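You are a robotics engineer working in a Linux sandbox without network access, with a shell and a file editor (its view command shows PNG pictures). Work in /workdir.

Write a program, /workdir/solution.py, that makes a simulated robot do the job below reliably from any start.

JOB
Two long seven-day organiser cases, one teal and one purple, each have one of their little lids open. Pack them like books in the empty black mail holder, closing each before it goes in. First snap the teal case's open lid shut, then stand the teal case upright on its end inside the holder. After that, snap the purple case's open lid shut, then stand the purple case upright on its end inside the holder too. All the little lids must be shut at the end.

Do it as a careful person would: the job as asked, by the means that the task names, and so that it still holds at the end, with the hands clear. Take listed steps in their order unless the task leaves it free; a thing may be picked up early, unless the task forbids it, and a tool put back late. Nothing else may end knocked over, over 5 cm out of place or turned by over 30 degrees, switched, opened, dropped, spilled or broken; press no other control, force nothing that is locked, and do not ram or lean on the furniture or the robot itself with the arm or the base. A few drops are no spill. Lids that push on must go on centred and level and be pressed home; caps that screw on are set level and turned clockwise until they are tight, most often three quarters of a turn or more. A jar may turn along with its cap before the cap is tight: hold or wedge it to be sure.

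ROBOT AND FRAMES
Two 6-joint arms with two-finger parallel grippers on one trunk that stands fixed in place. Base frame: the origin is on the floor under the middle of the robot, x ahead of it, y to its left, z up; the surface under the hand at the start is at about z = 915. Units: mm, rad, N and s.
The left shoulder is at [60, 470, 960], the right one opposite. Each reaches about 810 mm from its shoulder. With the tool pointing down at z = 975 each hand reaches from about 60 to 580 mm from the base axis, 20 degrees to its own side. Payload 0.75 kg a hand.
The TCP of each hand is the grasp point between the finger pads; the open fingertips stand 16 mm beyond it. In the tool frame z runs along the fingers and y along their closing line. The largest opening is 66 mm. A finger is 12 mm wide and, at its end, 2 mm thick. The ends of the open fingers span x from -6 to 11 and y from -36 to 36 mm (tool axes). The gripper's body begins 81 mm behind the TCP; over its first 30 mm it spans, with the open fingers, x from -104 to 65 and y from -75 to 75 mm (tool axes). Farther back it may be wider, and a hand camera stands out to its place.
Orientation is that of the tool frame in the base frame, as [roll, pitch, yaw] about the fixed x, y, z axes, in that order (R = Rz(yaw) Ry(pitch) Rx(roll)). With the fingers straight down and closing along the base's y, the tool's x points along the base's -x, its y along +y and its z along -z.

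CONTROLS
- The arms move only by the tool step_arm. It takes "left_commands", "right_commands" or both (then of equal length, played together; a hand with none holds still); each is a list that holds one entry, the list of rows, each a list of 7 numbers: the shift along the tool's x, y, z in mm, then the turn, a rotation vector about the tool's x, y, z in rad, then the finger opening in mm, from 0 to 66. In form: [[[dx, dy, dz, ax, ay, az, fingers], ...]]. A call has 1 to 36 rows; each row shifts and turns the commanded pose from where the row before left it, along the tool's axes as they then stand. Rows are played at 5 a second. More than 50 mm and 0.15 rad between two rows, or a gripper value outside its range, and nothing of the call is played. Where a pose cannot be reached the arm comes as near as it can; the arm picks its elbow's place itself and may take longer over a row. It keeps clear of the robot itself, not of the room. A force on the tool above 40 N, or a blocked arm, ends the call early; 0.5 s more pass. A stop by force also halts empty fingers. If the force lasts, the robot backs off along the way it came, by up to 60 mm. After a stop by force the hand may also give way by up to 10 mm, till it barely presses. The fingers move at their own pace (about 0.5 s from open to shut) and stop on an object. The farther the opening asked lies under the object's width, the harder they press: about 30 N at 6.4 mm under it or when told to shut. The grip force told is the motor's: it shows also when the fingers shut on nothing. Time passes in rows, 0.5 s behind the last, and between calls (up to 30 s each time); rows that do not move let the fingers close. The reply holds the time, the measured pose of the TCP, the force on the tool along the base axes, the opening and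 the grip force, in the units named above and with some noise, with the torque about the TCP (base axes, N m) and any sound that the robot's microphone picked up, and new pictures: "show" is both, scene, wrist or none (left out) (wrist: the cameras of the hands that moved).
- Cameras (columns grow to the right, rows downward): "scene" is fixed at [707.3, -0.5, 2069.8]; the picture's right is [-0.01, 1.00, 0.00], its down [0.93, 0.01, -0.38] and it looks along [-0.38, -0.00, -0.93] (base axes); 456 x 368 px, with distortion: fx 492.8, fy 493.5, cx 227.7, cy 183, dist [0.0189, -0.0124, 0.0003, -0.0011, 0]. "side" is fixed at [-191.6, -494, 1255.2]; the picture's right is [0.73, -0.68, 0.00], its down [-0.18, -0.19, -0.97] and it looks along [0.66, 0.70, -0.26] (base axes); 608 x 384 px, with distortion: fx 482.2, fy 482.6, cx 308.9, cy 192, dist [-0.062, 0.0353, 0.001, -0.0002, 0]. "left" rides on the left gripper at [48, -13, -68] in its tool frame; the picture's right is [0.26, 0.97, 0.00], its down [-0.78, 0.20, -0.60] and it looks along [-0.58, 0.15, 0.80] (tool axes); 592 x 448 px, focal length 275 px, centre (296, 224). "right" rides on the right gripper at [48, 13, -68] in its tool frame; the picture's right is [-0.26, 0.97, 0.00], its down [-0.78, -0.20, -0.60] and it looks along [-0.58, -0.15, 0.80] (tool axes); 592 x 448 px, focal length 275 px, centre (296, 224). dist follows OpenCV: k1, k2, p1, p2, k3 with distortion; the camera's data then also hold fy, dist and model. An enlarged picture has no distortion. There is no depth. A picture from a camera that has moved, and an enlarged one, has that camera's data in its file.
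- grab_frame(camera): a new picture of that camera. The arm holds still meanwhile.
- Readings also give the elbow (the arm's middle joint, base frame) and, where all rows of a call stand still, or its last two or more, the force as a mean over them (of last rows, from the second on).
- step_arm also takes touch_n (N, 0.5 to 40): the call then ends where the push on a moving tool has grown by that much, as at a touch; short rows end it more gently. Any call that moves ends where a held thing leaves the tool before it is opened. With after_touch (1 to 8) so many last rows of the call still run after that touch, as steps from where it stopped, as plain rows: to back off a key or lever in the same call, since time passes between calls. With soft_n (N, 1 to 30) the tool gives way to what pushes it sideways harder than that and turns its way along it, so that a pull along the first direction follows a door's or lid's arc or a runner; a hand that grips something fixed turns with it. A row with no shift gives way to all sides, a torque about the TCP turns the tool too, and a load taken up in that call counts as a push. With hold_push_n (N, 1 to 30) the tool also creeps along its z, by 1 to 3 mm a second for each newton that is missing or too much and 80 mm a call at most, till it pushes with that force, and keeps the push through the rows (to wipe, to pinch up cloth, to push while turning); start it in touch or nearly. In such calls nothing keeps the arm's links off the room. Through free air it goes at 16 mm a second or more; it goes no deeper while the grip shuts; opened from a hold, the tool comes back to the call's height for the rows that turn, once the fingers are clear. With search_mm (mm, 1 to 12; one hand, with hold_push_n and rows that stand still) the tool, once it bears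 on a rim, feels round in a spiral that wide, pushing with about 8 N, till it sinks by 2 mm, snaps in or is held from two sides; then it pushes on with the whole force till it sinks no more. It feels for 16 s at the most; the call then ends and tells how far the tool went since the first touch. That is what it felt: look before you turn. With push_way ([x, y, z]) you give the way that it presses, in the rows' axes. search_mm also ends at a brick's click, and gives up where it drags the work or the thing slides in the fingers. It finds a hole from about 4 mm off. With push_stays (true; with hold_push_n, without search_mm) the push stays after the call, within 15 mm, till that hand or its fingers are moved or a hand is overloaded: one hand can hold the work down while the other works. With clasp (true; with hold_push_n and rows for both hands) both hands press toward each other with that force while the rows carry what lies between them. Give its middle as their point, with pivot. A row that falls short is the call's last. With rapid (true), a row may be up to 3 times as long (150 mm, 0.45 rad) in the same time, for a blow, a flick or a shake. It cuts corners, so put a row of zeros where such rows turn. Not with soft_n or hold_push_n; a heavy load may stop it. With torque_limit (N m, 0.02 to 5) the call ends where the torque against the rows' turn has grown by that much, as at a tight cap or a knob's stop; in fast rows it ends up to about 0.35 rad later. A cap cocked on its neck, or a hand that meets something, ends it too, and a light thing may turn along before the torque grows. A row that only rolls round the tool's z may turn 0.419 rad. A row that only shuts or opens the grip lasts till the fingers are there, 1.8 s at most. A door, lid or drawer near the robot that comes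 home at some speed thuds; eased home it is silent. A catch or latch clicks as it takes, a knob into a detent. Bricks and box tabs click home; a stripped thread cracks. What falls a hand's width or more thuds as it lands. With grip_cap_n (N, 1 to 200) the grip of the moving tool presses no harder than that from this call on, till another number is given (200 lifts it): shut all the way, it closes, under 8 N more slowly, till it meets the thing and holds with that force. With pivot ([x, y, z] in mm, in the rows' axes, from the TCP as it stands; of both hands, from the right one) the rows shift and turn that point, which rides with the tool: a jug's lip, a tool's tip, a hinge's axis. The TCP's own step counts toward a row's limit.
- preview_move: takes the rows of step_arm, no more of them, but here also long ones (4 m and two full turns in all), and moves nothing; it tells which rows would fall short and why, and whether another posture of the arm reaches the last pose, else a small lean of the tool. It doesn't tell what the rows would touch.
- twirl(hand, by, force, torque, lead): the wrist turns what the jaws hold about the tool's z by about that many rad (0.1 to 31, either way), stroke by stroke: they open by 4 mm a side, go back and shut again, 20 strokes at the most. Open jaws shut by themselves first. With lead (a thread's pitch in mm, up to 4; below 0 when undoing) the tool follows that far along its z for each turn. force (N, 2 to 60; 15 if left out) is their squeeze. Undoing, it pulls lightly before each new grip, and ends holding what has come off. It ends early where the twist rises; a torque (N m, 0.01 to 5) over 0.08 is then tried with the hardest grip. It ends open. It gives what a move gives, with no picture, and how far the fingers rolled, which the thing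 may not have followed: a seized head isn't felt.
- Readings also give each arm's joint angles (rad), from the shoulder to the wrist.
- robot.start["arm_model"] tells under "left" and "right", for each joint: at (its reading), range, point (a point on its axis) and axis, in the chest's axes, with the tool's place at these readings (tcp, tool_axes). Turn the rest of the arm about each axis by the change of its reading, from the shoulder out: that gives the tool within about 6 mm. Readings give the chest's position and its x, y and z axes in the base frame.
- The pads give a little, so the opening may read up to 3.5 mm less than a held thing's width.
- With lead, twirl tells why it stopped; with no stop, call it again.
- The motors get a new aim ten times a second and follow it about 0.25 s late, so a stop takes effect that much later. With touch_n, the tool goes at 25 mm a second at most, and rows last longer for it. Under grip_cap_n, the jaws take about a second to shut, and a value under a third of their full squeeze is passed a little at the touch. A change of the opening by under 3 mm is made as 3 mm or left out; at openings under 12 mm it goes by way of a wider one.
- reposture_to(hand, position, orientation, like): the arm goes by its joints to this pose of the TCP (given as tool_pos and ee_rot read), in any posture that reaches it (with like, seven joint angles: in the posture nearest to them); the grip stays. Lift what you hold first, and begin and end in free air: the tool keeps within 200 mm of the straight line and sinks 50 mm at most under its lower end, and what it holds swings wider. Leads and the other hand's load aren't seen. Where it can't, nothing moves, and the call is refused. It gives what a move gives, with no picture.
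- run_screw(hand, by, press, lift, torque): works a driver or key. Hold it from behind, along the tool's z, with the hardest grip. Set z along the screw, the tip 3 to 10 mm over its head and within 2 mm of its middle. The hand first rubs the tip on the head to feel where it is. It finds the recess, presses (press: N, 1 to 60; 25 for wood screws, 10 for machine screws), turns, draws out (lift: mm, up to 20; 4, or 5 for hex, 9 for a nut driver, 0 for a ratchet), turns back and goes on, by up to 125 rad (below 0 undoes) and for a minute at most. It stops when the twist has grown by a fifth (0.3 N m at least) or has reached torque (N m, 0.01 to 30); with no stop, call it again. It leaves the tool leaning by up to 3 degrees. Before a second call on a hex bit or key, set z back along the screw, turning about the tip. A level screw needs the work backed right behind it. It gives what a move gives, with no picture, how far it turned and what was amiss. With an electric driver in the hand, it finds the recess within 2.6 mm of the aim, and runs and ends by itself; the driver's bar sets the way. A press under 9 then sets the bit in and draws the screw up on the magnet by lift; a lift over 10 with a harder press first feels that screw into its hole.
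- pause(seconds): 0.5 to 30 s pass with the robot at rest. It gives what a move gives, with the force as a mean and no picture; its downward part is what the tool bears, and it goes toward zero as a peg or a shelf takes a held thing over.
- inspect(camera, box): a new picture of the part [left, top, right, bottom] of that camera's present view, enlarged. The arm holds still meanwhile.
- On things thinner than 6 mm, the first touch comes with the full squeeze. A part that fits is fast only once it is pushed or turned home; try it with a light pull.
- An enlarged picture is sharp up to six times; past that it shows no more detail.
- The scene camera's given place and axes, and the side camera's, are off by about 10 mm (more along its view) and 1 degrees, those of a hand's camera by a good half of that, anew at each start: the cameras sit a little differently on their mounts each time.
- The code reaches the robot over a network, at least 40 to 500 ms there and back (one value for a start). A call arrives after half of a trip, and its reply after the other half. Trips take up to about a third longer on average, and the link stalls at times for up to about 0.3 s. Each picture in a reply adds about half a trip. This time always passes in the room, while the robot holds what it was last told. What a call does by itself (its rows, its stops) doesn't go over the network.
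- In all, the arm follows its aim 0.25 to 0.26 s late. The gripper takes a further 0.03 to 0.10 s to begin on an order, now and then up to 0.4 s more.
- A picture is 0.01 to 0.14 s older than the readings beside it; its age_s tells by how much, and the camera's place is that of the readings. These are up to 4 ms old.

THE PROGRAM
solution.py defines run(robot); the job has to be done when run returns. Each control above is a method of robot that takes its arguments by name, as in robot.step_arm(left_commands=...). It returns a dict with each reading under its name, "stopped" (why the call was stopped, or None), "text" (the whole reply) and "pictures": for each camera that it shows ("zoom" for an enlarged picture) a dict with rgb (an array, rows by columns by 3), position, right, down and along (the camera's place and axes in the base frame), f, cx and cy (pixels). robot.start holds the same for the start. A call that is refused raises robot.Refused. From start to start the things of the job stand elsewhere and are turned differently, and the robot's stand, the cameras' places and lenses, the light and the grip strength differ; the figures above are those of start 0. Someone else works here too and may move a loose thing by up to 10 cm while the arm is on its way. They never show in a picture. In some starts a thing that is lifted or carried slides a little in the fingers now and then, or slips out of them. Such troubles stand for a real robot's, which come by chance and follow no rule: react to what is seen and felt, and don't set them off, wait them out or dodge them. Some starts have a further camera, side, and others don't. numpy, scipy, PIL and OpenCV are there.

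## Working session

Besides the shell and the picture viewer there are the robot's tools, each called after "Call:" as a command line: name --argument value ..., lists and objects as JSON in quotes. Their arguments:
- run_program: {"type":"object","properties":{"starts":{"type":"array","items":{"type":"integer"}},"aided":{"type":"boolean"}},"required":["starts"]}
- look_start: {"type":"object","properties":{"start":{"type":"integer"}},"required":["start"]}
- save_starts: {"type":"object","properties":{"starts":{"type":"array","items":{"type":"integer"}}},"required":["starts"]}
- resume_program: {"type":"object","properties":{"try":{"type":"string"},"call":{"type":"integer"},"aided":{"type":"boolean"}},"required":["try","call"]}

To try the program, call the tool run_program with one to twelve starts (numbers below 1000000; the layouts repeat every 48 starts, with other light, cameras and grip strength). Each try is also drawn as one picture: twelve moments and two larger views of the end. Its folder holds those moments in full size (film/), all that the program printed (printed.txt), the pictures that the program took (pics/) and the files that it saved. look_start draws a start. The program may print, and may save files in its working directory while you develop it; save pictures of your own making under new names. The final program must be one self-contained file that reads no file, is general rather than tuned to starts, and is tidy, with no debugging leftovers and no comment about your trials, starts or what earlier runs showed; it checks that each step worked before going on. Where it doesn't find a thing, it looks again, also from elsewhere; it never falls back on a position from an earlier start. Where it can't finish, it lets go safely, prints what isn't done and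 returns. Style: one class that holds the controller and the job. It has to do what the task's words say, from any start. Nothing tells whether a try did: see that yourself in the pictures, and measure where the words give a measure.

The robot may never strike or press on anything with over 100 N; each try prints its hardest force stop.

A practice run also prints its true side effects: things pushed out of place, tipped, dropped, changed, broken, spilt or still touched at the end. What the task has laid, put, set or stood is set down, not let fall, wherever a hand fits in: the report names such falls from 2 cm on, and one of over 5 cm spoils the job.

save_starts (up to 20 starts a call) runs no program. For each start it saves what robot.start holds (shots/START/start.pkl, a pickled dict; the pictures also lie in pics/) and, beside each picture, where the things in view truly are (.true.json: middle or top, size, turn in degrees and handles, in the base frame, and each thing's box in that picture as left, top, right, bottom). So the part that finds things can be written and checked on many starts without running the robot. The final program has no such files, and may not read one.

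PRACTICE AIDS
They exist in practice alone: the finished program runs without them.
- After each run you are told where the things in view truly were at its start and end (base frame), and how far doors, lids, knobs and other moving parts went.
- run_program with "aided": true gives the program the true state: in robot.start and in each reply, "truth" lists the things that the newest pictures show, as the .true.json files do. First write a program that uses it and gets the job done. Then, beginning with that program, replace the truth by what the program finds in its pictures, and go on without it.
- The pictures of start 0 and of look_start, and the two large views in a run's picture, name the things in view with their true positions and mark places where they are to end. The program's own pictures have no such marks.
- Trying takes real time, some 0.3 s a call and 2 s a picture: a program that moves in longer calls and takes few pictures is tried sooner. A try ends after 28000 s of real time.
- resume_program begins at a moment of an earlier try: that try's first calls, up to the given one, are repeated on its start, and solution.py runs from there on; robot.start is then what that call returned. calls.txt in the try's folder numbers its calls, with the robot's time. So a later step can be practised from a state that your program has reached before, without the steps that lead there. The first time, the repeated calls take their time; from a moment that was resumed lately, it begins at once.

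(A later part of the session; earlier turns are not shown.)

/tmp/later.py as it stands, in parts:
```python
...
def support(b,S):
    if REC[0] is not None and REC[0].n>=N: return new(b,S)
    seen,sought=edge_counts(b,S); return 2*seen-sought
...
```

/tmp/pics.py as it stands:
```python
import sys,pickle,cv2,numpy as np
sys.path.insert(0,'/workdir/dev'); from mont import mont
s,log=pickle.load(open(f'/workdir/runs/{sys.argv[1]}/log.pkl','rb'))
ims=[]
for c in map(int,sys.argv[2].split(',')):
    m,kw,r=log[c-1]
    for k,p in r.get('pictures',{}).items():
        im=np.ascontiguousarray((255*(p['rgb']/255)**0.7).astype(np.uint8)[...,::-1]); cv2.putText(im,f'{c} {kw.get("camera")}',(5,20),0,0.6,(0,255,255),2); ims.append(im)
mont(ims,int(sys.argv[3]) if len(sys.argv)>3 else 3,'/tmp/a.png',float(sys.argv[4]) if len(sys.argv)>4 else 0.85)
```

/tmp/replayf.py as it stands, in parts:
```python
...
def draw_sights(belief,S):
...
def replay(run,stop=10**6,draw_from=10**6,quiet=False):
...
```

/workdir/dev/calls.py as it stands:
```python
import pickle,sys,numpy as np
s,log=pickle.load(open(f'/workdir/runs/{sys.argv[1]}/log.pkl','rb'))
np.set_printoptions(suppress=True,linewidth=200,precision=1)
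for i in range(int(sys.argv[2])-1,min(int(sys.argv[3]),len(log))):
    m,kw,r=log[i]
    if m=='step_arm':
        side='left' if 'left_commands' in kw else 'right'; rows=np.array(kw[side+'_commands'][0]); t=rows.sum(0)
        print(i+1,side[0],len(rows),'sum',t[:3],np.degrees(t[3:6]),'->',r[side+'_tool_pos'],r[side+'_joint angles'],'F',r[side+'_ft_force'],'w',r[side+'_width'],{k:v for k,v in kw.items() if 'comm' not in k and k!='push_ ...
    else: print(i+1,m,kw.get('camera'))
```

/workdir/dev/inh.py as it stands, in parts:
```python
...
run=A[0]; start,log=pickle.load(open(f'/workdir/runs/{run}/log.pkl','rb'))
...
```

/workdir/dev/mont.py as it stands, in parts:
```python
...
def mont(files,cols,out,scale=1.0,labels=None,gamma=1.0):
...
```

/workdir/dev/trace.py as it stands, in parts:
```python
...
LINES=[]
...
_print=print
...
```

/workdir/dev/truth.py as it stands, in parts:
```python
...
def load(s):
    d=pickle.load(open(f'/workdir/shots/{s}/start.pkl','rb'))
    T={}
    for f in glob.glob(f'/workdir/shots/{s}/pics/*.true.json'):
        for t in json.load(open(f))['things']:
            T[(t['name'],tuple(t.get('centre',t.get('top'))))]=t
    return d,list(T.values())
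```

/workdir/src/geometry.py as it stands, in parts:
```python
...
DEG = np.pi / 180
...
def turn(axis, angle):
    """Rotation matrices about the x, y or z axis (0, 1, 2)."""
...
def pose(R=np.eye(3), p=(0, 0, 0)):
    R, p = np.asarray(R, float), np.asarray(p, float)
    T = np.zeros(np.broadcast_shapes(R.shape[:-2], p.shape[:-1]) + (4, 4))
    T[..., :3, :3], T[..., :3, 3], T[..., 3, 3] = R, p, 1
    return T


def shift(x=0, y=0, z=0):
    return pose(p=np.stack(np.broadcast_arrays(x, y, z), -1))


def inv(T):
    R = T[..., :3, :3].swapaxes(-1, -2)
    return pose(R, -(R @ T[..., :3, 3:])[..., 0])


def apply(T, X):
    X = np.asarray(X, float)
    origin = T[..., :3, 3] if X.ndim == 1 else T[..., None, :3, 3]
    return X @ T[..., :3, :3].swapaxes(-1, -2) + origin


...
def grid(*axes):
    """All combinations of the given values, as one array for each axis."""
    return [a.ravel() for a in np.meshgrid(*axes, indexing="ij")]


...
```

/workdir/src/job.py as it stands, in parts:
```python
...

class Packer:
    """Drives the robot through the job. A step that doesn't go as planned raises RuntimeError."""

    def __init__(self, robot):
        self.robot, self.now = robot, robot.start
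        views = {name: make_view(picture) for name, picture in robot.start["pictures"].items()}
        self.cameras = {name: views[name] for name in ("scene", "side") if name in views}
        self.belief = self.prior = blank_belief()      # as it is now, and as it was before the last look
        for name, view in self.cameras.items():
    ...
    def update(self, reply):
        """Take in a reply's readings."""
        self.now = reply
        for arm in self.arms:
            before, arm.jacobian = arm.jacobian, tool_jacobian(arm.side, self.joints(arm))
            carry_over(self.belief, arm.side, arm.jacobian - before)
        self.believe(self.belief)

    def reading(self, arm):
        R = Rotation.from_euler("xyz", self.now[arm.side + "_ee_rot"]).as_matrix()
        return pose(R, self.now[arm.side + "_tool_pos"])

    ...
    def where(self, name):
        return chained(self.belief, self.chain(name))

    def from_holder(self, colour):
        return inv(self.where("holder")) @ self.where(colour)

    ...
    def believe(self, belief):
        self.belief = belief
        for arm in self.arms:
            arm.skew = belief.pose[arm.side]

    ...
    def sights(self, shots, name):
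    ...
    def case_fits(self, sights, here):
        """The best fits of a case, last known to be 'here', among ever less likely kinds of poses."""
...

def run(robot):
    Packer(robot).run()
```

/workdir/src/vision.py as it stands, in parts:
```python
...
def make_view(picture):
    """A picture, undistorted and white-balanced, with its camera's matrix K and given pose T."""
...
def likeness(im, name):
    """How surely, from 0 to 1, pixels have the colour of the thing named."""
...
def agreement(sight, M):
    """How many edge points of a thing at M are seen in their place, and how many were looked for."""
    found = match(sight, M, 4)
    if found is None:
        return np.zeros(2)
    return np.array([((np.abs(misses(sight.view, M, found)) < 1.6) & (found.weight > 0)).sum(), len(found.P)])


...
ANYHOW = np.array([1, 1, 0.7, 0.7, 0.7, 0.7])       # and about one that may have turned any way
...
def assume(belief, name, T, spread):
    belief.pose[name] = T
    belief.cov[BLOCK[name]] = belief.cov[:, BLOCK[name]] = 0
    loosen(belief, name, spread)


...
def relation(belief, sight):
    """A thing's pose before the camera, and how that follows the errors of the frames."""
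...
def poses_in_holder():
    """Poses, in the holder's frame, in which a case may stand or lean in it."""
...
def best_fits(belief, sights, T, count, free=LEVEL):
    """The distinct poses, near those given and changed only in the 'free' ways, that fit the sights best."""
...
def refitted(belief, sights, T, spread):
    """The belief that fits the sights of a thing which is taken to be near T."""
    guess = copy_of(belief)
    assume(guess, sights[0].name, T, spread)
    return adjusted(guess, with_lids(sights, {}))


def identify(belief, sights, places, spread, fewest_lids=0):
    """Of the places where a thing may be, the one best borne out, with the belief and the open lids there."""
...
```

```bash
cd /workdir; export OMP_NUM_THREADS=1 OPENBLAS_NUM_THREADS=1; (timeout 500 python -W ignore dev/inh.py 021_start391 316 2>&1 | tail -5); python /tmp/pics.py 021_start391 315,316,324,329,345,349 3 0.8; cp /tmp/a.png /tmp/b.png; python dev/calls.py 021_start391 313 330 | cut -c1-100
```

```text
316 27s | t [ 49.9 -19.7 126.4] x[0.4 0.9 9.9] z[ 4.7  8.8 -1. ]  5/20,102/149 | p [-24.1 -17.1 123. ] x[ 0.1  2.9 -9.6] z[-4.4 -8.6 -2.7]  96/150,136/202
313 r 7 sum [69.8 87.3 21.7] [ 3.3 31.  13.1] -> [-15.3, -52.0, 1115.1] [1.541, 0.084, 0.0, 1.361, 0
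314 r 6 sum [ 69.7  17.2 -12.7] [19.4 16.6 16.2] -> [-8.9, -126.5, 1119.5] [1.752, -0.028, 0.0, 1.40
315 inspect scene
316 inspect side
317 r 8 sum [-54.7  18.5  21.8] [-31.9 -15.5 -19.3] -> [-42.4, -87.8, 1116.9] [1.52, 0.021, 0.0, 1.4
318 r 7 sum [-82.2 -33.4 -43.3] [-12.  -36.2 -13.9] -> [-10.4, -14.1, 1169.8] [1.302, 0.103, 0.0, 1.
319 r 6 sum [ -28.1 -108.1  -47.4] [ 14.3 -27.6 -15.8] -> [91.2, 48.2, 1163.6] [1.154, 0.206, 0.0, 1
320 r 6 sum [  26.8 -156.3  -63.9] [ 32.1 -10.4 -14.9] -> [247.6, 70.8, 1105.5] [1.019, 0.332, 0.0, 
321 r 7 sum [  -8.1 -175.   -23.7] [35.1 -2.9 -0.2] -> [415.9, 29.5, 1083.0] [0.892, 0.391, 0.0, 1.7
322 r 4 sum [-14.9   3.5  -3.5] [-0.4 -0.9 -0.3] -> [416.9, 28.6, 1080.0] [0.89, 0.393, 0.0, 1.772, 
323 r 2 sum [-6.6  2.  -0.3] [-0.5 -0.8 -0.1] -> [415.6, 26.9, 1085.1] [0.89, 0.38, 0.0, 1.777, 2.88
324 grab_frame right
325 inspect scene
326 inspect side
327 r 5 sum [ 9.9 -1.2 20.3] [0.7 0.7 1. ] -> [423.9, 39.4, 1097.4] [0.895, 0.407, 0.0, 1.696, 2.882
328 r 2 sum [6.1 1.  1. ] [ 0.3  0.4 -0. ] -> [423.8, 42.4, 1092.8] [0.904, 0.417, 0.0, 1.691, 2.909
329 grab_frame right
330 r 2 sum [ 0.   0.1 -0. ] [-0.  0. -0.] -> [423.8, 43.2, 1093.2] [0.906, 0.419, 0.0, 1.688, 2.909
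```

View /tmp/b.png

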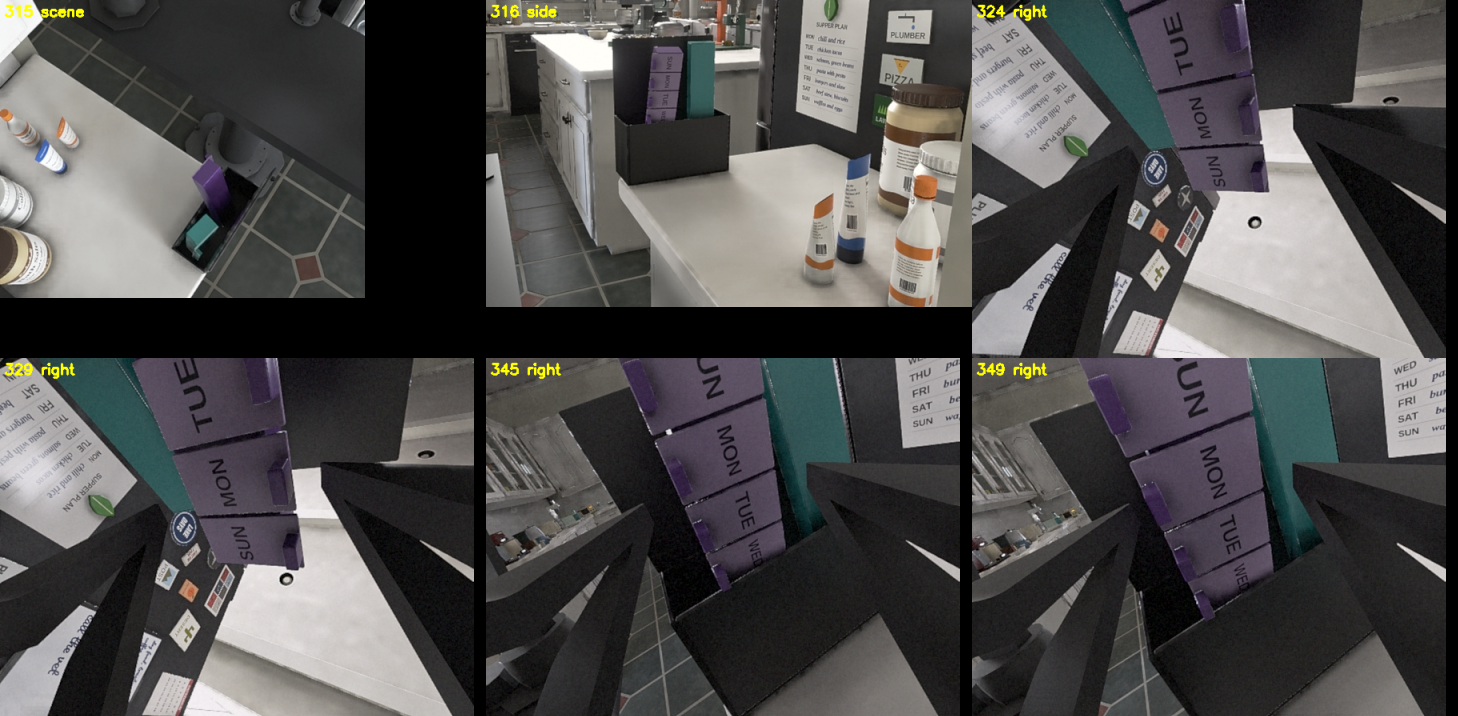

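```bash
cd /workdir; cat dev/surv.py; cat /tmp/inh3.py
```

```text
# surv.py ref | surv.py test SEED0 SEED1 SCALE [filter]: first survey of logged runs, with fresh errors of the fixed cameras
import sys,glob,copy
ARGS=sys.argv[1:]
exec(open('/workdir/dev/replay.py').read().split("if __name__")[0])
from multiprocessing import Pool
def short(run):
    p=f'/tmp/surv/{run}.pkl'
    if not os.path.exists(p):
        os.makedirs('/tmp/surv',exist_ok=True)
        start,log=pickle.load(open(f'/workdir/runs/{run}/log.pkl','rb'))
        n=int([l for l in open(f'/workdir/runs/{run}/trace.txt') if l.split()[0] in('take','shut_lid','drag')][0].split('#')[1].split()[0])
        pickle.dump((start,log[:n]),open(p,'wb'))
    return pickle.load(open(p,'rb'))
def _park(s,arm): arm.home=s.joints(arm)
Packer.park=_park
def _seek(s,c): raise End
Packer.seek=_seek
def shifted(pic,D):
    pic['position']=apply(D,np.array(pic['position'],float))
    for k in('right','down','along'): pic[k]=D[:3,:3]@np.array(pic[k],float)
def one(run,D=None):
    f=Fake.__new__(Fake); f.start,f.log=short(run); f.i=0; f.stop=len(f.log); f.last=dict(f.start); f.start=f.last; f.idle=0; f.used=set()
    if D:
        for c in D: shifted(f.start['pictures'][c],D[c])
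        for name,kw,r in f.log:
            if kw.get('camera') in D:
                for pic in r['pictures'].values(): shifted(pic,D[kw['camera']])
    r=Rec(f); REC[0]=r; p=P[0]=Packer(r); LINES.clear(); t=time.time()
    for _ in range(3):
        try: p.survey(); break
        except RuntimeError as e: out('ERR',e)
        except End: out('END'); break
    p.time=time.time()-t
    return p
def ref(run):
    p=one(run)
    return run,dict(given={c:v.T for c,v in p.cameras.items()},pose=p.belief.pose,rel={c:p.from_holder(c) for c in COLOURS},lids=p.lids,lines=list(LINES))
def errors(run,seed,scale):
    R=REF[run]; rng=np.random.default_rng([seed,int(run.split('start')[1])]); D={}
    for c in R['given']:
        T=R['pose'][c]; E=pose(Rotation.from_rotvec(rng.normal(0,0.6*DEG*scale,3)).as_matrix(),rng.normal(size=3)*(6,6,12)*scale)
        D[c]=T@E@inv(R['given'][c])
    return D
def test(a):
    run,seed,scale=a; R=REF[run]; p=one(run,errors(run,seed,scale)); bad=[]
    for c,l in zip(COLOURS,(3,5)):
        if c not in p.found: bad.append(c+' missing'); continue
        if set(p.lids[c])!={l}: bad.append(f'{c} lids {list(p.lids[c])}')
        d=twist(R['rel'][c],p.from_holder(c))
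        if np.linalg.norm(d[:3])>12 or np.linalg.norm(d[3:])>4*DEG: bad.append(c+f6(d))
    return run,seed,bad,p.time,list(LINES)
RUNS=[r.split('/')[-2] for r in sorted(glob.glob('/workdir/runs/*/log.pkl')) if r.split('/')[-2]>='014']
if os.path.exists('/tmp/surv/ref.pkl'): REF=pickle.load(open('/tmp/surv/ref.pkl','rb'))
if __name__=='__main__' and ARGS:
    if ARGS[0]=='ref':
        if len(ARGS)>1: REF.update(Pool(2).map(ref,[r for r in RUNS if any(x in r for x in ARGS[1:])],1))
        else: REF=dict(Pool(2).map(ref,RUNS,1))
        pickle.dump(REF,open('/tmp/surv/ref.pkl','wb'))
        for run,R in REF.items():
            if len(ARGS)==1 or any(x in run for x in ARGS[1:]): _print(run,[list(R['lids'][c]) for c in COLOURS],*[f6(twist(R['given'][c],R['pose'][c])) for c in R['given']],*[l.split()[-1] for l in R['lines'][-3:]])
    else:
        jobs=[(r,s,float(ARGS[3])) for s in range(int(ARGS[1]),int(ARGS[2])) for r in RUNS if len(ARGS)<5 or any(x in r for x in ARGS[4:])]
        res=[]
        for x in Pool(2).imap(test,jobs,1):
            res.append(x)
            if x[2]: _print(x[0],x[1],x[2],*[l.split()[-1] for l in x[4][-3:]],flush=True)
        _print(len(res),'tests',sum(bool(x[2]) for x in res),'bad; mean time',np.mean([x[3] for x in res]).round(1))
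        pickle.dump(res,open('/tmp/surv/last.pkl','wb'))
import sys
B=sys.argv[1:]; sys.argv=['x','020_start376']; __name__='y'
exec(open('/workdir/dev/inh.py').read())
__name__='__main__'
def patch_of(view,name):
    return cv2.morphologyEx((likeness(view.im, name) > 0.7).astype(np.uint8), cv2.MORPH_OPEN, np.ones((4, 4)))
def patch_fit(sight, M):
    patches = {name: patch_of(sight.view,name) for name in COLOURS}
    outlines = cv2.findContours(patches[sight.name], cv2.RETR_EXTERNAL, cv2.CHAIN_APPROX_SIMPLE)[0]
    if not outlines:
        return np.zeros(len(M))
    ways = turn(2, np.arange(0, 360, 6) * DEG)[:, :2, 0].T
    extent = (max(outlines, key=cv2.contourArea)[:, 0] @ ways).max(0)
    off = cv2.distanceTransform(1 - np.maximum(*patches.values()), cv2.DIST_L2, 3)
    scores=[]
    for part in np.array_split(M, len(M) // 5000 + 1):
        X = apply(part, CASE_POINTS)
        u, scale = project(sight.view, X), part[:, 2, 3:] / sight.view.K[0, 0]
        stray = np.minimum(sample(off, u) * scale, 12) * (sample(sight.depth, u) > X[..., 2])
        bare = np.clip((extent - (u[:, np.r_[:6, -6:0]] @ ways).max(1)) * scale, 0, 12)
        scores.append(-stray.mean(1) - bare.mean(1))
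    return np.concatenate(scores)
def fit_at(belief, sights, T):
    trial = Record(pose={**belief.pose, sights[0].name: T})
    return sum(patch_fit(sight, inv(chained(belief, sight.eye)) @ chained(trial, sight.thing)) for sight in sights)
def setup(n):
    p=one(run); p.touched=set(COLOURS); p.lids={k:{} for k in p.lids}
    p.update([r for m,kw,r in log[:n] if m=='step_arm'][-1]); LINES.clear()
    shots=[]
    for m,kw,r in log[n-len(p.cameras):n]:
        view=make_view(r['pictures']['zoom']); shots.append((view,[kw['camera'],inv(p.cameras[kw['camera']].T)@view.T]))
    p.found=['holder']; return p,shots
_fa=fit_at
def job(a):
    global fit_at
    n,c=a; exec(open('/workdir/src/vision.py').read().split('def fit_at')[1].split('def best_fits')[0].join(['def fit_at','']),globals())
    p,shots=setup(n); fit_at=_fa; H=p.where('holder'); S=p.sights(shots,c); o=COLOURS[c=='teal']; txt=f'{n} {c}\n'; t=time.time()
    assume(p.belief,c,H,ANYHOW); T=best_fits(p.belief,S,H@poses_in_holder(),10,ANYHOW); F=fit_at(p.belief,S,T); best=None; txt+=f'{time.time()-t:.0f}s\n'
    for s in S: s.depth[cv2.erode(patch_of(s.view,o),np.ones((3,3)))>0]=0
    for X,f in zip(T,F):
        r=identify(p.belief,S,[X],float(B[1])*ANYHOW); K0=inv(H)@X; K=inv(r.belief.pose['holder'])@r.belief.pose[c]
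        txt+=f'  {f:.2f} {apply(K0,(0,0,13)).round()} x{(10*K0[:3,0]).round()} z{(10*K0[:3,2]).round()} -> {apply(K,(0,0,13)).round()} x{(10*K[:3,0]).round()} z{(10*K[:3,2]).round()} {r.score} {list(r.lids)} '+','.join('%d/%d'%tuple(agreement(x,relation(r.belief,x)[0])) for x in S)+'\n'
        if best is None or r.score>best.score: best=r
    return txt,draw_sights(best.belief,S)
ims=[]
for txt,im in Pool(2).imap(job,[(int(n),c) for n in B[0].split(',') for c in COLOURS],1): _print(txt,flush=True); ims+=im
mont([cv2.resize(i[:260,50:330],None,fx=1.6,fy=1.6) for i in ims[:8]],4,'/tmp/a.png',1)
```

```bash
cd /workdir; export OMP_NUM_THREADS=1 OPENBLAS_NUM_THREADS=1; cat > /tmp/lean.py <<'E'
import sys,pickle
B=sys.argv[1:]; sys.argv=['x',B[0]]; __name__='y'
exec(open('/workdir/dev/inh.py').read())
__name__='__main__'
def state(run,n):
    f=f'/tmp/state_{run}_{n}.pkl'
    if not os.path.exists(f):
        p=replay(run,n,quiet=True); d={k:v for k,v in vars(p).items() if k!='robot'}; pickle.dump(d,open(f,'wb'))
    p=Packer.__new__(Packer); vars(p).update(pickle.load(open(f,'rb'))); p.robot=Record(n=n,truth={}); return p
def shots_at(p,n,hand=None):
    shots=[]
    for m,kw,r in log[n-len(p.cameras):n]:
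        view=make_view(r['pictures']['zoom']); shots.append((view,[kw['camera'],inv(p.cameras[kw['camera']].T)@view.T]))
    p.update([r for m,kw,r in log[:n] if m=='step_arm'][-1])
    m,kw,r=log[n-len(p.cameras)-1]
    if m=='grab_frame':
        arm=p.arms[kw['camera']=='right']; shots.append((make_view(r['pictures'][arm.side]),[p.reading(arm),arm.side,arm.side+' lens']))
    return shots
def ktxt(K): return f'{apply(K,(0,0,13)).round()} x{(10*K[:3,0]).round(1)} z{(10*K[:3,2]).round(1)}'
def counts(b,S): return ','.join('%d/%d'%tuple(agreement(x,relation(b,x)[0])) for x in S)
E
cat > /tmp/l1.py <<'E'
exec(open('/tmp/lean.py').read())
import importlib
exec(open('/workdir/src/job.py').read().split('def run(robot)')[0].replace('class Packer','class P0')); Packer.park=P0.park; Packer.seek=P0.seek
t=time.time(); p=state(B[0],int(B[1])); _print(time.time()-t,p.found,p.packed,LINES[-5:])
E
(timeout 1500 python -W ignore /tmp/l1.py 021_start391 314 > /tmp/o1 2>&1 &) ; grep -n 'survey\|PRINT' runs/020_start376/trace.txt | head -20; sleep 200; cat /tmp/o1
```

```text
1:survey  #0 t=0
29:PRINT setback: the teal case has slipped out of the fingers
31:survey  #64 t=174
67:survey  #196 t=425
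116:PRINT setback: the purple case has slipped out of the fingers
119:survey  #365 t=739
171:PRINT setback: the right arm has met something
181:PRINT setback: the purple case has slipped out of the fingers
184:survey  #572 t=1076
198:PRINT setback: the teal case is not seen where it should be
200:survey  #606 t=1216
212:PRINT setback: the teal case is not seen where it should be
214:survey  #628 t=1291
226:PRINT setback: the teal case is not seen where it should be
228:survey  #648 t=1363
240:PRINT setback: the teal case is not seen where it should be
242:survey  #671 t=1439
255:PRINT setback: the teal case is not seen where it should be
257:survey  #698 t=1528
265:PRINT setback: the teal case is not to be seen
setback: the teal case has slipped out of the fingers
169.65699768066406 ['holder', 'teal', 'purple'] ['teal', 'purple'] ['let_go  #302 t=501', '   press 2 #303 (-0 -0 -15|0.6 -0.6 -0.1) [17.1, 17.9, -0.5]', '   press 2 #304 (-2 -4 -0|1.6 -0.5 -0.3) [13.9, 14.5, 6.3]', '   look #309 h:70/161,169/193,13/20 t:18/21,9/11,31/33 p:0/69,0/25,36/100 skew(-3 2 1|-1.2 0.0 -4.3)', 'survey  #309 t=512']
```

```bash
cd /workdir; export OMP_NUM_THREADS=1 OPENBLAS_NUM_THREADS=1; (timeout 1500 python -W ignore /tmp/l1.py 020_start376 576 > /tmp/o2 2>&1 &) ; cat > /tmp/l2.py <<'E'
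exec(open('/tmp/lean.py').read())
p=state(B[0],314); shots=shots_at(p,316); c='purple'; H=p.where('holder'); here=p.where(c)
_print('before',ktxt(p.from_holder(c)))
p.found.remove(c); p.packed.remove(c); assume(p.belief,c,here,ANYHOW); S=p.sights(shots,c)
for r in p.case_fits(S,here):
    _print(ktxt(inv(r.belief.pose['holder'])@r.belief.pose[c]),r.score,round(r.share,2),counts(r.belief,S))
K=inv(H)@here; foot=apply(K,(119,0,28))
for lean in (8,12,16):
    T=H@pose(p=foot)@pose(turn(0,lean*DEG))@pose(p=-foot)@K
    r=identify(p.belief,S,[T],3*ANYHOW); _print(lean,ktxt(inv(H)@T),'->',ktxt(inv(r.belief.pose['holder'])@r.belief.pose[c]),r.score,round(r.share,2),counts(r.belief,S))
    if lean==12: ims=draw_sights(r.belief,S)
for s in S: ims.append(cv2.cvtColor((255*likeness(s.view.im,c)).astype(np.uint8),cv2.COLOR_GRAY2BGR))
crop=lambda k,i: cv2.resize(i[170:350,190:370] if k%2==0 else i[20:200,150:330],None,fx=3,fy=3)
mont([crop(k,i) for k,i in enumerate(ims)],2,'/tmp/a.png',1)
E
timeout 500 python -W ignore /tmp/l2.py 021_start391
```

```text
before [-32.   6. 125.] x[  0.2   0.4 -10. ] z[  0.1 -10.   -0.4]
[-24.  -1. 122.] x[-0.6  1.2 -9.9] z[ 0.3 -9.9 -1.2] -60 0.18 20/116,28/151
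[ 165. -608.   15.] x[ 9.8  2.1 -0. ] z[-0.  0. 10.] 0.0 0.5 0/0,0/0
[-26. -21. 121.] x[-0.2  2.3 -9.7] z[-4.5 -8.7 -1.9] 121 0.67 106/152,132/203
[ 165. -620.   27.] x[10.   0.3  0. ] z[ 0.3 -9.5  3. ] 0.0 0.5 0/0,0/0
[ 154. -620.   84.] x[8.5 0.4 5.3] z[-1.  -9.6  2.4] 0.0 0.5 0/0,0/0
8 [-32. -11. 125.] x[ 0.2  1.8 -9.8] z[ 0.1 -9.8 -1.8] -> [-30. -21. 122.] x[-0.   2.6 -9.6] z[-0.5 -9.6 -2.6] 215 0.87 105/112,147/177
12 [-32. -19. 125.] x[ 0.2  2.5 -9.7] z[ 0.1 -9.7 -2.5] -> [-31. -22. 123.] x[-0.   2.6 -9.7] z[-0.5 -9.6 -2.6] 228 0.89 109/113,150/177
16 [-32. -28. 123.] x[ 0.2  3.1 -9.5] z[ 0.1 -9.5 -3.1] -> [-33. -25. 124.] x[ 0.   2.7 -9.6] z[-0.5 -9.6 -2.7] 176 0.8 84/113,151/181
```

View /tmp/a.png

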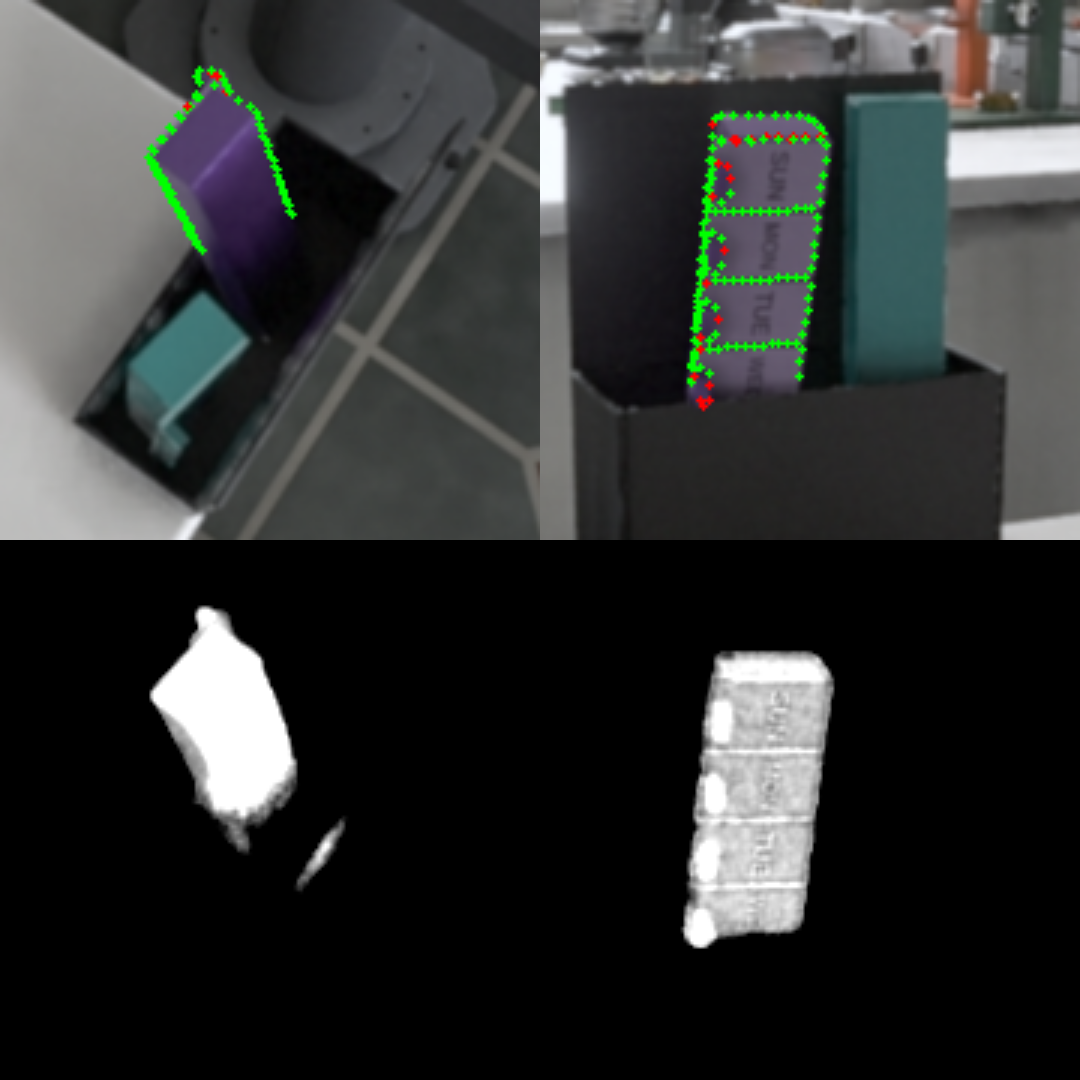

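```bash
cd /workdir; export OMP_NUM_THREADS=1 OPENBLAS_NUM_THREADS=1; cat /tmp/o2; cat > /tmp/l3.py <<'E'
exec(open('/tmp/lean.py').read())
p=state(B[0],int(B[1])); shots=shots_at(p,int(B[2])); H=p.where('holder'); N=int(B[3]); SP=float(B[4])
def spun(T,steps):
    spin,end=grid(np.arange(steps)*2*np.pi/steps,(0,np.pi))
    return T@shift(0,-2,15)@pose(turn(2,end)@turn(0,spin))@shift(0,2,-15)
ims=[]
for c in B[5].split(','):
    here=p.where(c); p.found=[x for x in p.found if x!=c]; p.packed=[x for x in p.packed if x!=c]; assume(p.belief,c,here,ANYHOW); S=p.sights(shots,c)
    t=time.time(); T=best_fits(p.belief,S,H@poses_in_holder(),3,ANYHOW); _print(c,p.found,round(time.time()-t,1))
    for X in T: _print('  rough',ktxt(inv(H)@X))
    r=identify(p.belief,S,T,6*ANYHOW); rel=lambda b: ktxt(inv(b.pose['holder'])@b.pose[c]); _print('  first',rel(r.belief),r.score,counts(r.belief,S))
    best=r.belief
    for rep in range(2):
        t=time.time(); R=[refitted(p.belief,S,X,SP*ANYHOW) for X in spun(best.pose[c],N)]; sc=np.array([support(b,S) for b in R]); _print('  ',round(time.time()-t),'s',sc.astype(int))
        for i in np.argsort(-sc)[:3]: _print('    ',i,rel(R[i]),sc[i],counts(R[i],S))
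        best=R[sc.argmax()]
    p.believe(best); p.found.append(c); ims+=draw_sights(best,S)
mont([cv2.resize(i,None,fx=1.5,fy=1.5) for i in ims],2,B[6],1)
E
timeout 550 python -W ignore /tmp/l3.py 021_start391 314 316 12 6 purple /tmp/a.png
```

```text
purple ['holder', 'teal'] 2.2
  rough [-32. -23. 126.] x[-0.9  1.5 -9.8] z[-4.4 -8.9 -0.9]
  rough [-34. -24. 127.] x[1.8 0.4 9.8] z[ 3.7  9.2 -1. ]
  rough [-31. -20. 129.] x[ 0.5  2.  -9.8] z[6.2 7.6 1.9]
  first [-26. -21. 121.] x[-0.2  2.3 -9.7] z[-4.5 -8.7 -1.9] 121 106/152,132/203
   6 s [136  28 -60 -54 -60 -60 -48 -60  11   6  80  66  26  88 -60 -60 -60 -46 -60 -60 -13  20 210  27]
     22 [-31. -23. 122.] x[-0.1  2.5 -9.7] z[-1.  -9.6 -2.5] 210 112/114,130/160
     0 [-24. -18. 121.] x[-0.   2.6 -9.7] z[-4.4 -8.7 -2.3] 136 105/150,139/202
     13 [-29. -27. 121.] x[ 0.2 -2.3  9.7] z[4.4 8.7 2. ] 88 98/178,106/142
   6 s [218 -28 106 -60 -60 -60 -60 -60   5  68  57  43 151 -32  18 -32 -60 -60 -60  -7 -60  31  51  36]
     0 [-31. -23. 122.] x[-0.1  2.5 -9.7] z[-1.2 -9.6 -2.5] 218 111/114,134/158
     12 [-33. -28. 123.] x[-0.2  2.3 -9.7] z[1.8 9.6 2.3] 151 102/160,113/119
     2 [-25. -21. 121.] x[-0.   2.6 -9.7] z[-4.5 -8.6 -2.3] 106 94/150,135/202
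```

```bash
cd /workdir; export OMP_NUM_THREADS=1 OPENBLAS_NUM_THREADS=1; sleep 240; cat /tmp/o2; ls /tmp/state_*; sed -n 176,215p runs/020_start376/trace.txt | cut -c1-200
```

```text
setback: the teal case has slipped out of the fingers
setback: the purple case has slipped out of the fingers
setback: the right arm has met something
setback: the purple case has slipped out of the fingers
249.64435482025146 ['holder', 'teal'] ['teal'] ['   look #561 h:169/206,102/149,21/34 t:144/191,94/95,86/90 p:159/175,80/107,190/242 skew(5 -5 -4|0.2 0.9 1.9) slip(1 -1 12|10.7 11.7 -1.0) w49.5', "     ! 570 ['heard'] stopped in row 3 (right hand): the held thing left the tool; the commanded pose is now the measured one", 'PRINT setback: the purple case has slipped out of the fingers', 'back_off  #570 t=1073', 'survey  #573 t=1079']
/tmp/state_020_start376_576.pkl
/tmp/state_021_start391_314.pkl
   look #536 h:89/103,147/195,52/78 t:144/167,190/197,43/70 p:97/150,132/187,192/242 skew(7 -1 -1|1.2 0.7 1.7) slip(1 -0 11|7.7 9.3 -0.7) w49.9
   look #543 h:38/45,122/169,38/48 t:104/130,75/85,0/0 p:136/166,161/263,169/237 skew(5 2 -1|0.4 0.6 1.9) slip(1 -1 12|10.3 8.9 -1.1) w49.9
   look #556 h:175/206,90/125,0/0 t:151/189,108/112,34/57 p:180/208,131/142,214/239 skew(-0 -5 -5|0.2 0.8 1.3) slip(1 -1 12|10.4 10.7 -0.7) w49.9
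   look #561 h:169/205,102/149,22/34 t:144/191,94/95,87/91 p:159/175,79/107,190/242 skew(5 -5 -4|0.2 0.9 1.9) slip(1 -1 12|10.7 11.7 -1.0) w49.5
     ! 570 ['heard'] stopped in row 3 (right hand): the held thing left the tool; the commanded pose is now the measured one
PRINT setback: the purple case has slipped out of the fingers
back_off  #570 t=1073
   move #571 miss (-0 -6 8|0.7 -0.0 0.0)
survey  #572 t=1076
  found teal #578 False (248 362 1038|99.9 -40.8 101.0) {}   
  found purple #578 True (232 307 1042|-86.7 81.9 86.5) {}  26/108,104/131 
seek teal #578 t=1086
   look #586 h:99/154,179/269,26/27 p:3/40,52/66,0/0 skew(1 3 -3|-1.3 -0.7 -0.8)
  found teal #589 True (256 349 1037|-135.3 -55.8 -84.3) {}  27/30,1/17,0/0 
take teal #594 t=1165
  plan_standing 2s left risk 5.9 pick 1.7 face 0 from (52,0,11) grasp [100.9  -4.   22.9] z[-0.9  0.   0.4] x[0.4 0.  0.9] slot [-66.   12.5] facing 90 tilt -0
      q6=-2.86@0 m0.20 fH=8@6 own=1@0 cW=9@3
  plan_standing 5s left risk 42.9 pick 34.7 face 1 from (52,0,11) grasp [104.1  -0.9  17. ] z[-0.7  0.7 -0. ] x[-0.7 -0.7  0. ] goal (220,-65,75)
  plan_standing 7s left risk 10.4 pick 4.5 face 2 from (52,0,11) grasp [99.9  0.   1.4] z[-0.7  0.   0.7] x[0.7 0.  0.7] goal (-40,-110,-180)
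  plan_standing 7s left risk 43.2 pick 38.7 face 3 from (52,0,11) grasp [100.9   5.2  15. ] z[-0.9  0.4 -0. ] x[ 0.4  0.9 -0. ] slot [-81.5  -4. ] facing -180 tilt -0
      q6=-2.84@0 m0.22 fH=7@6 own=1@0 cW=11@0
   look #604 h:161/208,175/263,129/158 p:18/109,111/132,1/79 t:29/75,1/46,0/39 skew(3 3 -7|-1.7 -0.4 0.1)
PRINT setback: the teal case is not seen where it should be
back_off  #604 t=1202
survey  #606 t=1216
  found teal #615 True (268 352 1044|-120.4 -47.0 -95.4) {}  52/91,39/76 
  found purple #615 True (233 307 1043|-86.6 82.2 85.5) {}  22/95,106/132 
take teal #615 t=1232
  plan_standing 5s left risk 12.5 pick 8.1 face 0 from (63,-6,12) grasp [100.9  -4.   22.9] z[-0.9  0.   0.4] x[0.4 0.  0.9] slot [-66.   12.5] facing 90 tilt 0
      q6=-2.85@0 m0.21 fH=8@6 own=0@0 cW=9@3
  plan_standing 5s left risk 33.2 pick 27.1 face 1 from (63,-6,12) grasp [102.8  -1.   17. ] z[-1.   0.3 -0. ] x[-0.3 -1.   0. ] slot [-81.5 -11. ] facing -180 tilt 15
      q5=2.07@0 m0.13 fH=6@6 own=14@0 cW=4@6
  plan_standing 6s left risk 30.9 pick 25.3 face 2 from (63,-6,12) grasp [104.1   0.    5.6] z[-0.7  0.   0.7] x[-0.7 -0.  -0.7] goal (-40,-110,-180)
  plan_standing 5s left risk 24.8 pick 21.6 face 3 from (63,-6,12) grasp [102.8  10.9  15. ] z[-1.   0.3 -0. ] x[-0.3 -1.   0. ] slot [-81.5  -4. ] facing -180 tilt 15
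      q5=2.07@0 m0.13 fH=10@6 own=14@0 cW=11@3
   look #626 h:147/196,170/257,61/92 t:29/60,16/36,4/37 p:14/108,111/134,0/52 skew(3 2 -7|-1.7 -0.9 -0.1)
PRINT setback: the teal case is not seen where it should be
back_off  #626 t=1279
survey  #628 t=1291
  found teal #636 True (268 351 1044|-118.8 -46.8 -95.2) {}  62/90,46/87 
```

```bash
cd /workdir; export OMP_NUM_THREADS=1 OPENBLAS_NUM_THREADS=1; timeout 550 python -W ignore /tmp/l3.py 020_start376 576 578 12 6 teal,purple,teal /tmp/a.png
```

```text
teal ['holder'] 1.5
  rough [ 65. -21. 134.] x[3.2 0.4 9.5] z[ 5.2 -8.4 -1.4]
  rough [ 83. -10. 128.] x[-0.5  1.8 -9.8] z[-4.7  8.6  1.8]
  rough [ 78. -12. 129.] x[2.8 0.2 9.6] z[-6.5  7.4  1.7]
  first [ 77.  -9. 127.] x[-0.5  1.9 -9.8] z[-4.8  8.5  1.9] -34 20/123,48/100
   4 s [-21 -60 -34 -60 -47 -60 -60 -60 -60 -45 -51 -36 -57 -60 -60 -46 -60   5 -60 -27 -60 -56 -60 -60]
     17 [ 79.  -3. 125.] x[ 1.3 -0.6  9.9] z[ 9.9  0.2 -1.3] 5 48/109,61/104
     0 [ 75.  -9. 127.] x[-0.6  2.  -9.8] z[-4.8  8.5  2. ] -21 18/140,55/101
     19 [ 80.  -5. 126.] x[ 1.  -1.3  9.9] z[ 8.7  4.9 -0.2] -27 16/92,50/97
   4 s [  9 -60 -26 -42 -60 -60 -60 -60 -60 -45 -60 -60 -60 -60 -60 -60 -60 -44  -1 -36 -60 -52 -11 -60]
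     0 [ 79.  -4. 124.] x[ 1.7 -0.2  9.8] z[ 9.8  0.1 -1.7] 9 60/109,47/96
     18 [ 70.   3. 125.] x[1.9 0.2 9.8] z[ -0.6 -10.    0.3] -1 92/200,108/201
     22 [ 85.  -4. 125.] x[ 1.7 -0.3  9.9] z[ 9.  -4.1 -1.7] -11 52/107,31/70
purple ['holder', 'teal'] 1.5
  rough [ 12.  -2. 127.] x[3.5 0.5 9.4] z[ 6.2  7.3 -2.7]
  rough [ 12.  -5. 128.] x[-3.5 -0.4 -9.4] z[-4.3 -8.8  2. ]
  rough [  9.  -2. 127.] x[-3.3 -0.3 -9.4] z[ 3.7  9.2 -1.5]
  first [ 10.  -2. 124.] x[-3.4 -0.6 -9.4] z[ 4.2  8.8 -2.1] 48 25/103,103/128
   4 s [ 49 -34 -51 -60  35 -60 -39 -60 -46 -60 -50 -60 -35  19 -60 -13 -60 -57 -60  15  41  56  22 -11]
     21 [ 12.  -2. 124.] x[3.4 0.7 9.4] z[ 9.4  0.6 -3.4] 56 61/99,61/89
     0 [ 11.  -2. 124.] x[-3.5 -0.7 -9.4] z[ 4.3  8.8 -2.2] 49 25/88,103/127
     20 [  8.  -7. 125.] x[-3.3 -0.2 -9.4] z[-4.8  8.6  1.5] 41 4/102,91/111
   4 s [ 57  36  -8 -31 -36 -45 -60 -52 -60 -36 -60 -60 -57 -60 -60 -60  16  44 -13  24 -60  47  14 -53]
     0 [ 13.  -2. 124.] x[3.3 0.6 9.4] z[ 9.4  0.8 -3.4] 57 61/102,63/89
     21 [ 11.  -1. 124.] x[-3.5 -0.7 -9.4] z[ 4.2  8.8 -2.2] 47 25/88,102/127
     17 [  9.  -6. 125.] x[-3.3 -0.3 -9.4] z[-4.8  8.6  1.5] 44 5/97,92/110
teal ['holder', 'purple'] 1.5
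  rough [ 67. -21. 134.] x[-3.3 -0.1 -9.5] z[-5.2  8.4  1.7]
  rough [ 76. -13. 130.] x[2.7 0.2 9.6] z[-6.7  7.2  1.7]
  rough [ 76. -11. 129.] x[2.8 1.  9.6] z[ 9.5 -1.6 -2.6]
  first [ 73. -12. 126.] x[2.5 0.7 9.7] z[ 9.6 -1.2 -2.4] 23 55/91,44/84
   4 s [ 42 -18  25 -60  -9 -60  25  -5 -37  14 -45 -26 -51 -60 -60 -52 -28 -17 151   7 -13 -54 -15 -39]
     18 [ 68.   0. 126.] x[2.2 0.5 9.8] z[-0.8 -9.9  0.7] 151 90/108,105/131
     0 [ 74. -11. 125.] x[2.4 0.6 9.7] z[ 9.7 -1.1 -2.3] 42 59/90,53/92
     6 [ 75.  -9. 126.] x[2.2 1.1 9.7] z[ 0.9  9.9 -1.4] 25 33/56,26/37
   4 s [140  29 -32  21 -16 -19  53 -60   2 -57   6 -16  36  18 -32 -45 -51 -33 -39  22 -43 -58  16 -47]
     0 [ 68.   1. 126.] x[2.1 0.4 9.8] z[ -0.7 -10.    0.5] 140 86/110,104/130
     6 [ 74.  -9. 125.] x[2.3 0.3 9.7] z[ 9.7 -0.7 -2.2] 53 61/91,56/90
     12 [ 75.  -4. 126.] x[2.2 0.6 9.7] z[ 0.8  9.9 -0.8] 36 33/56,37/48
```

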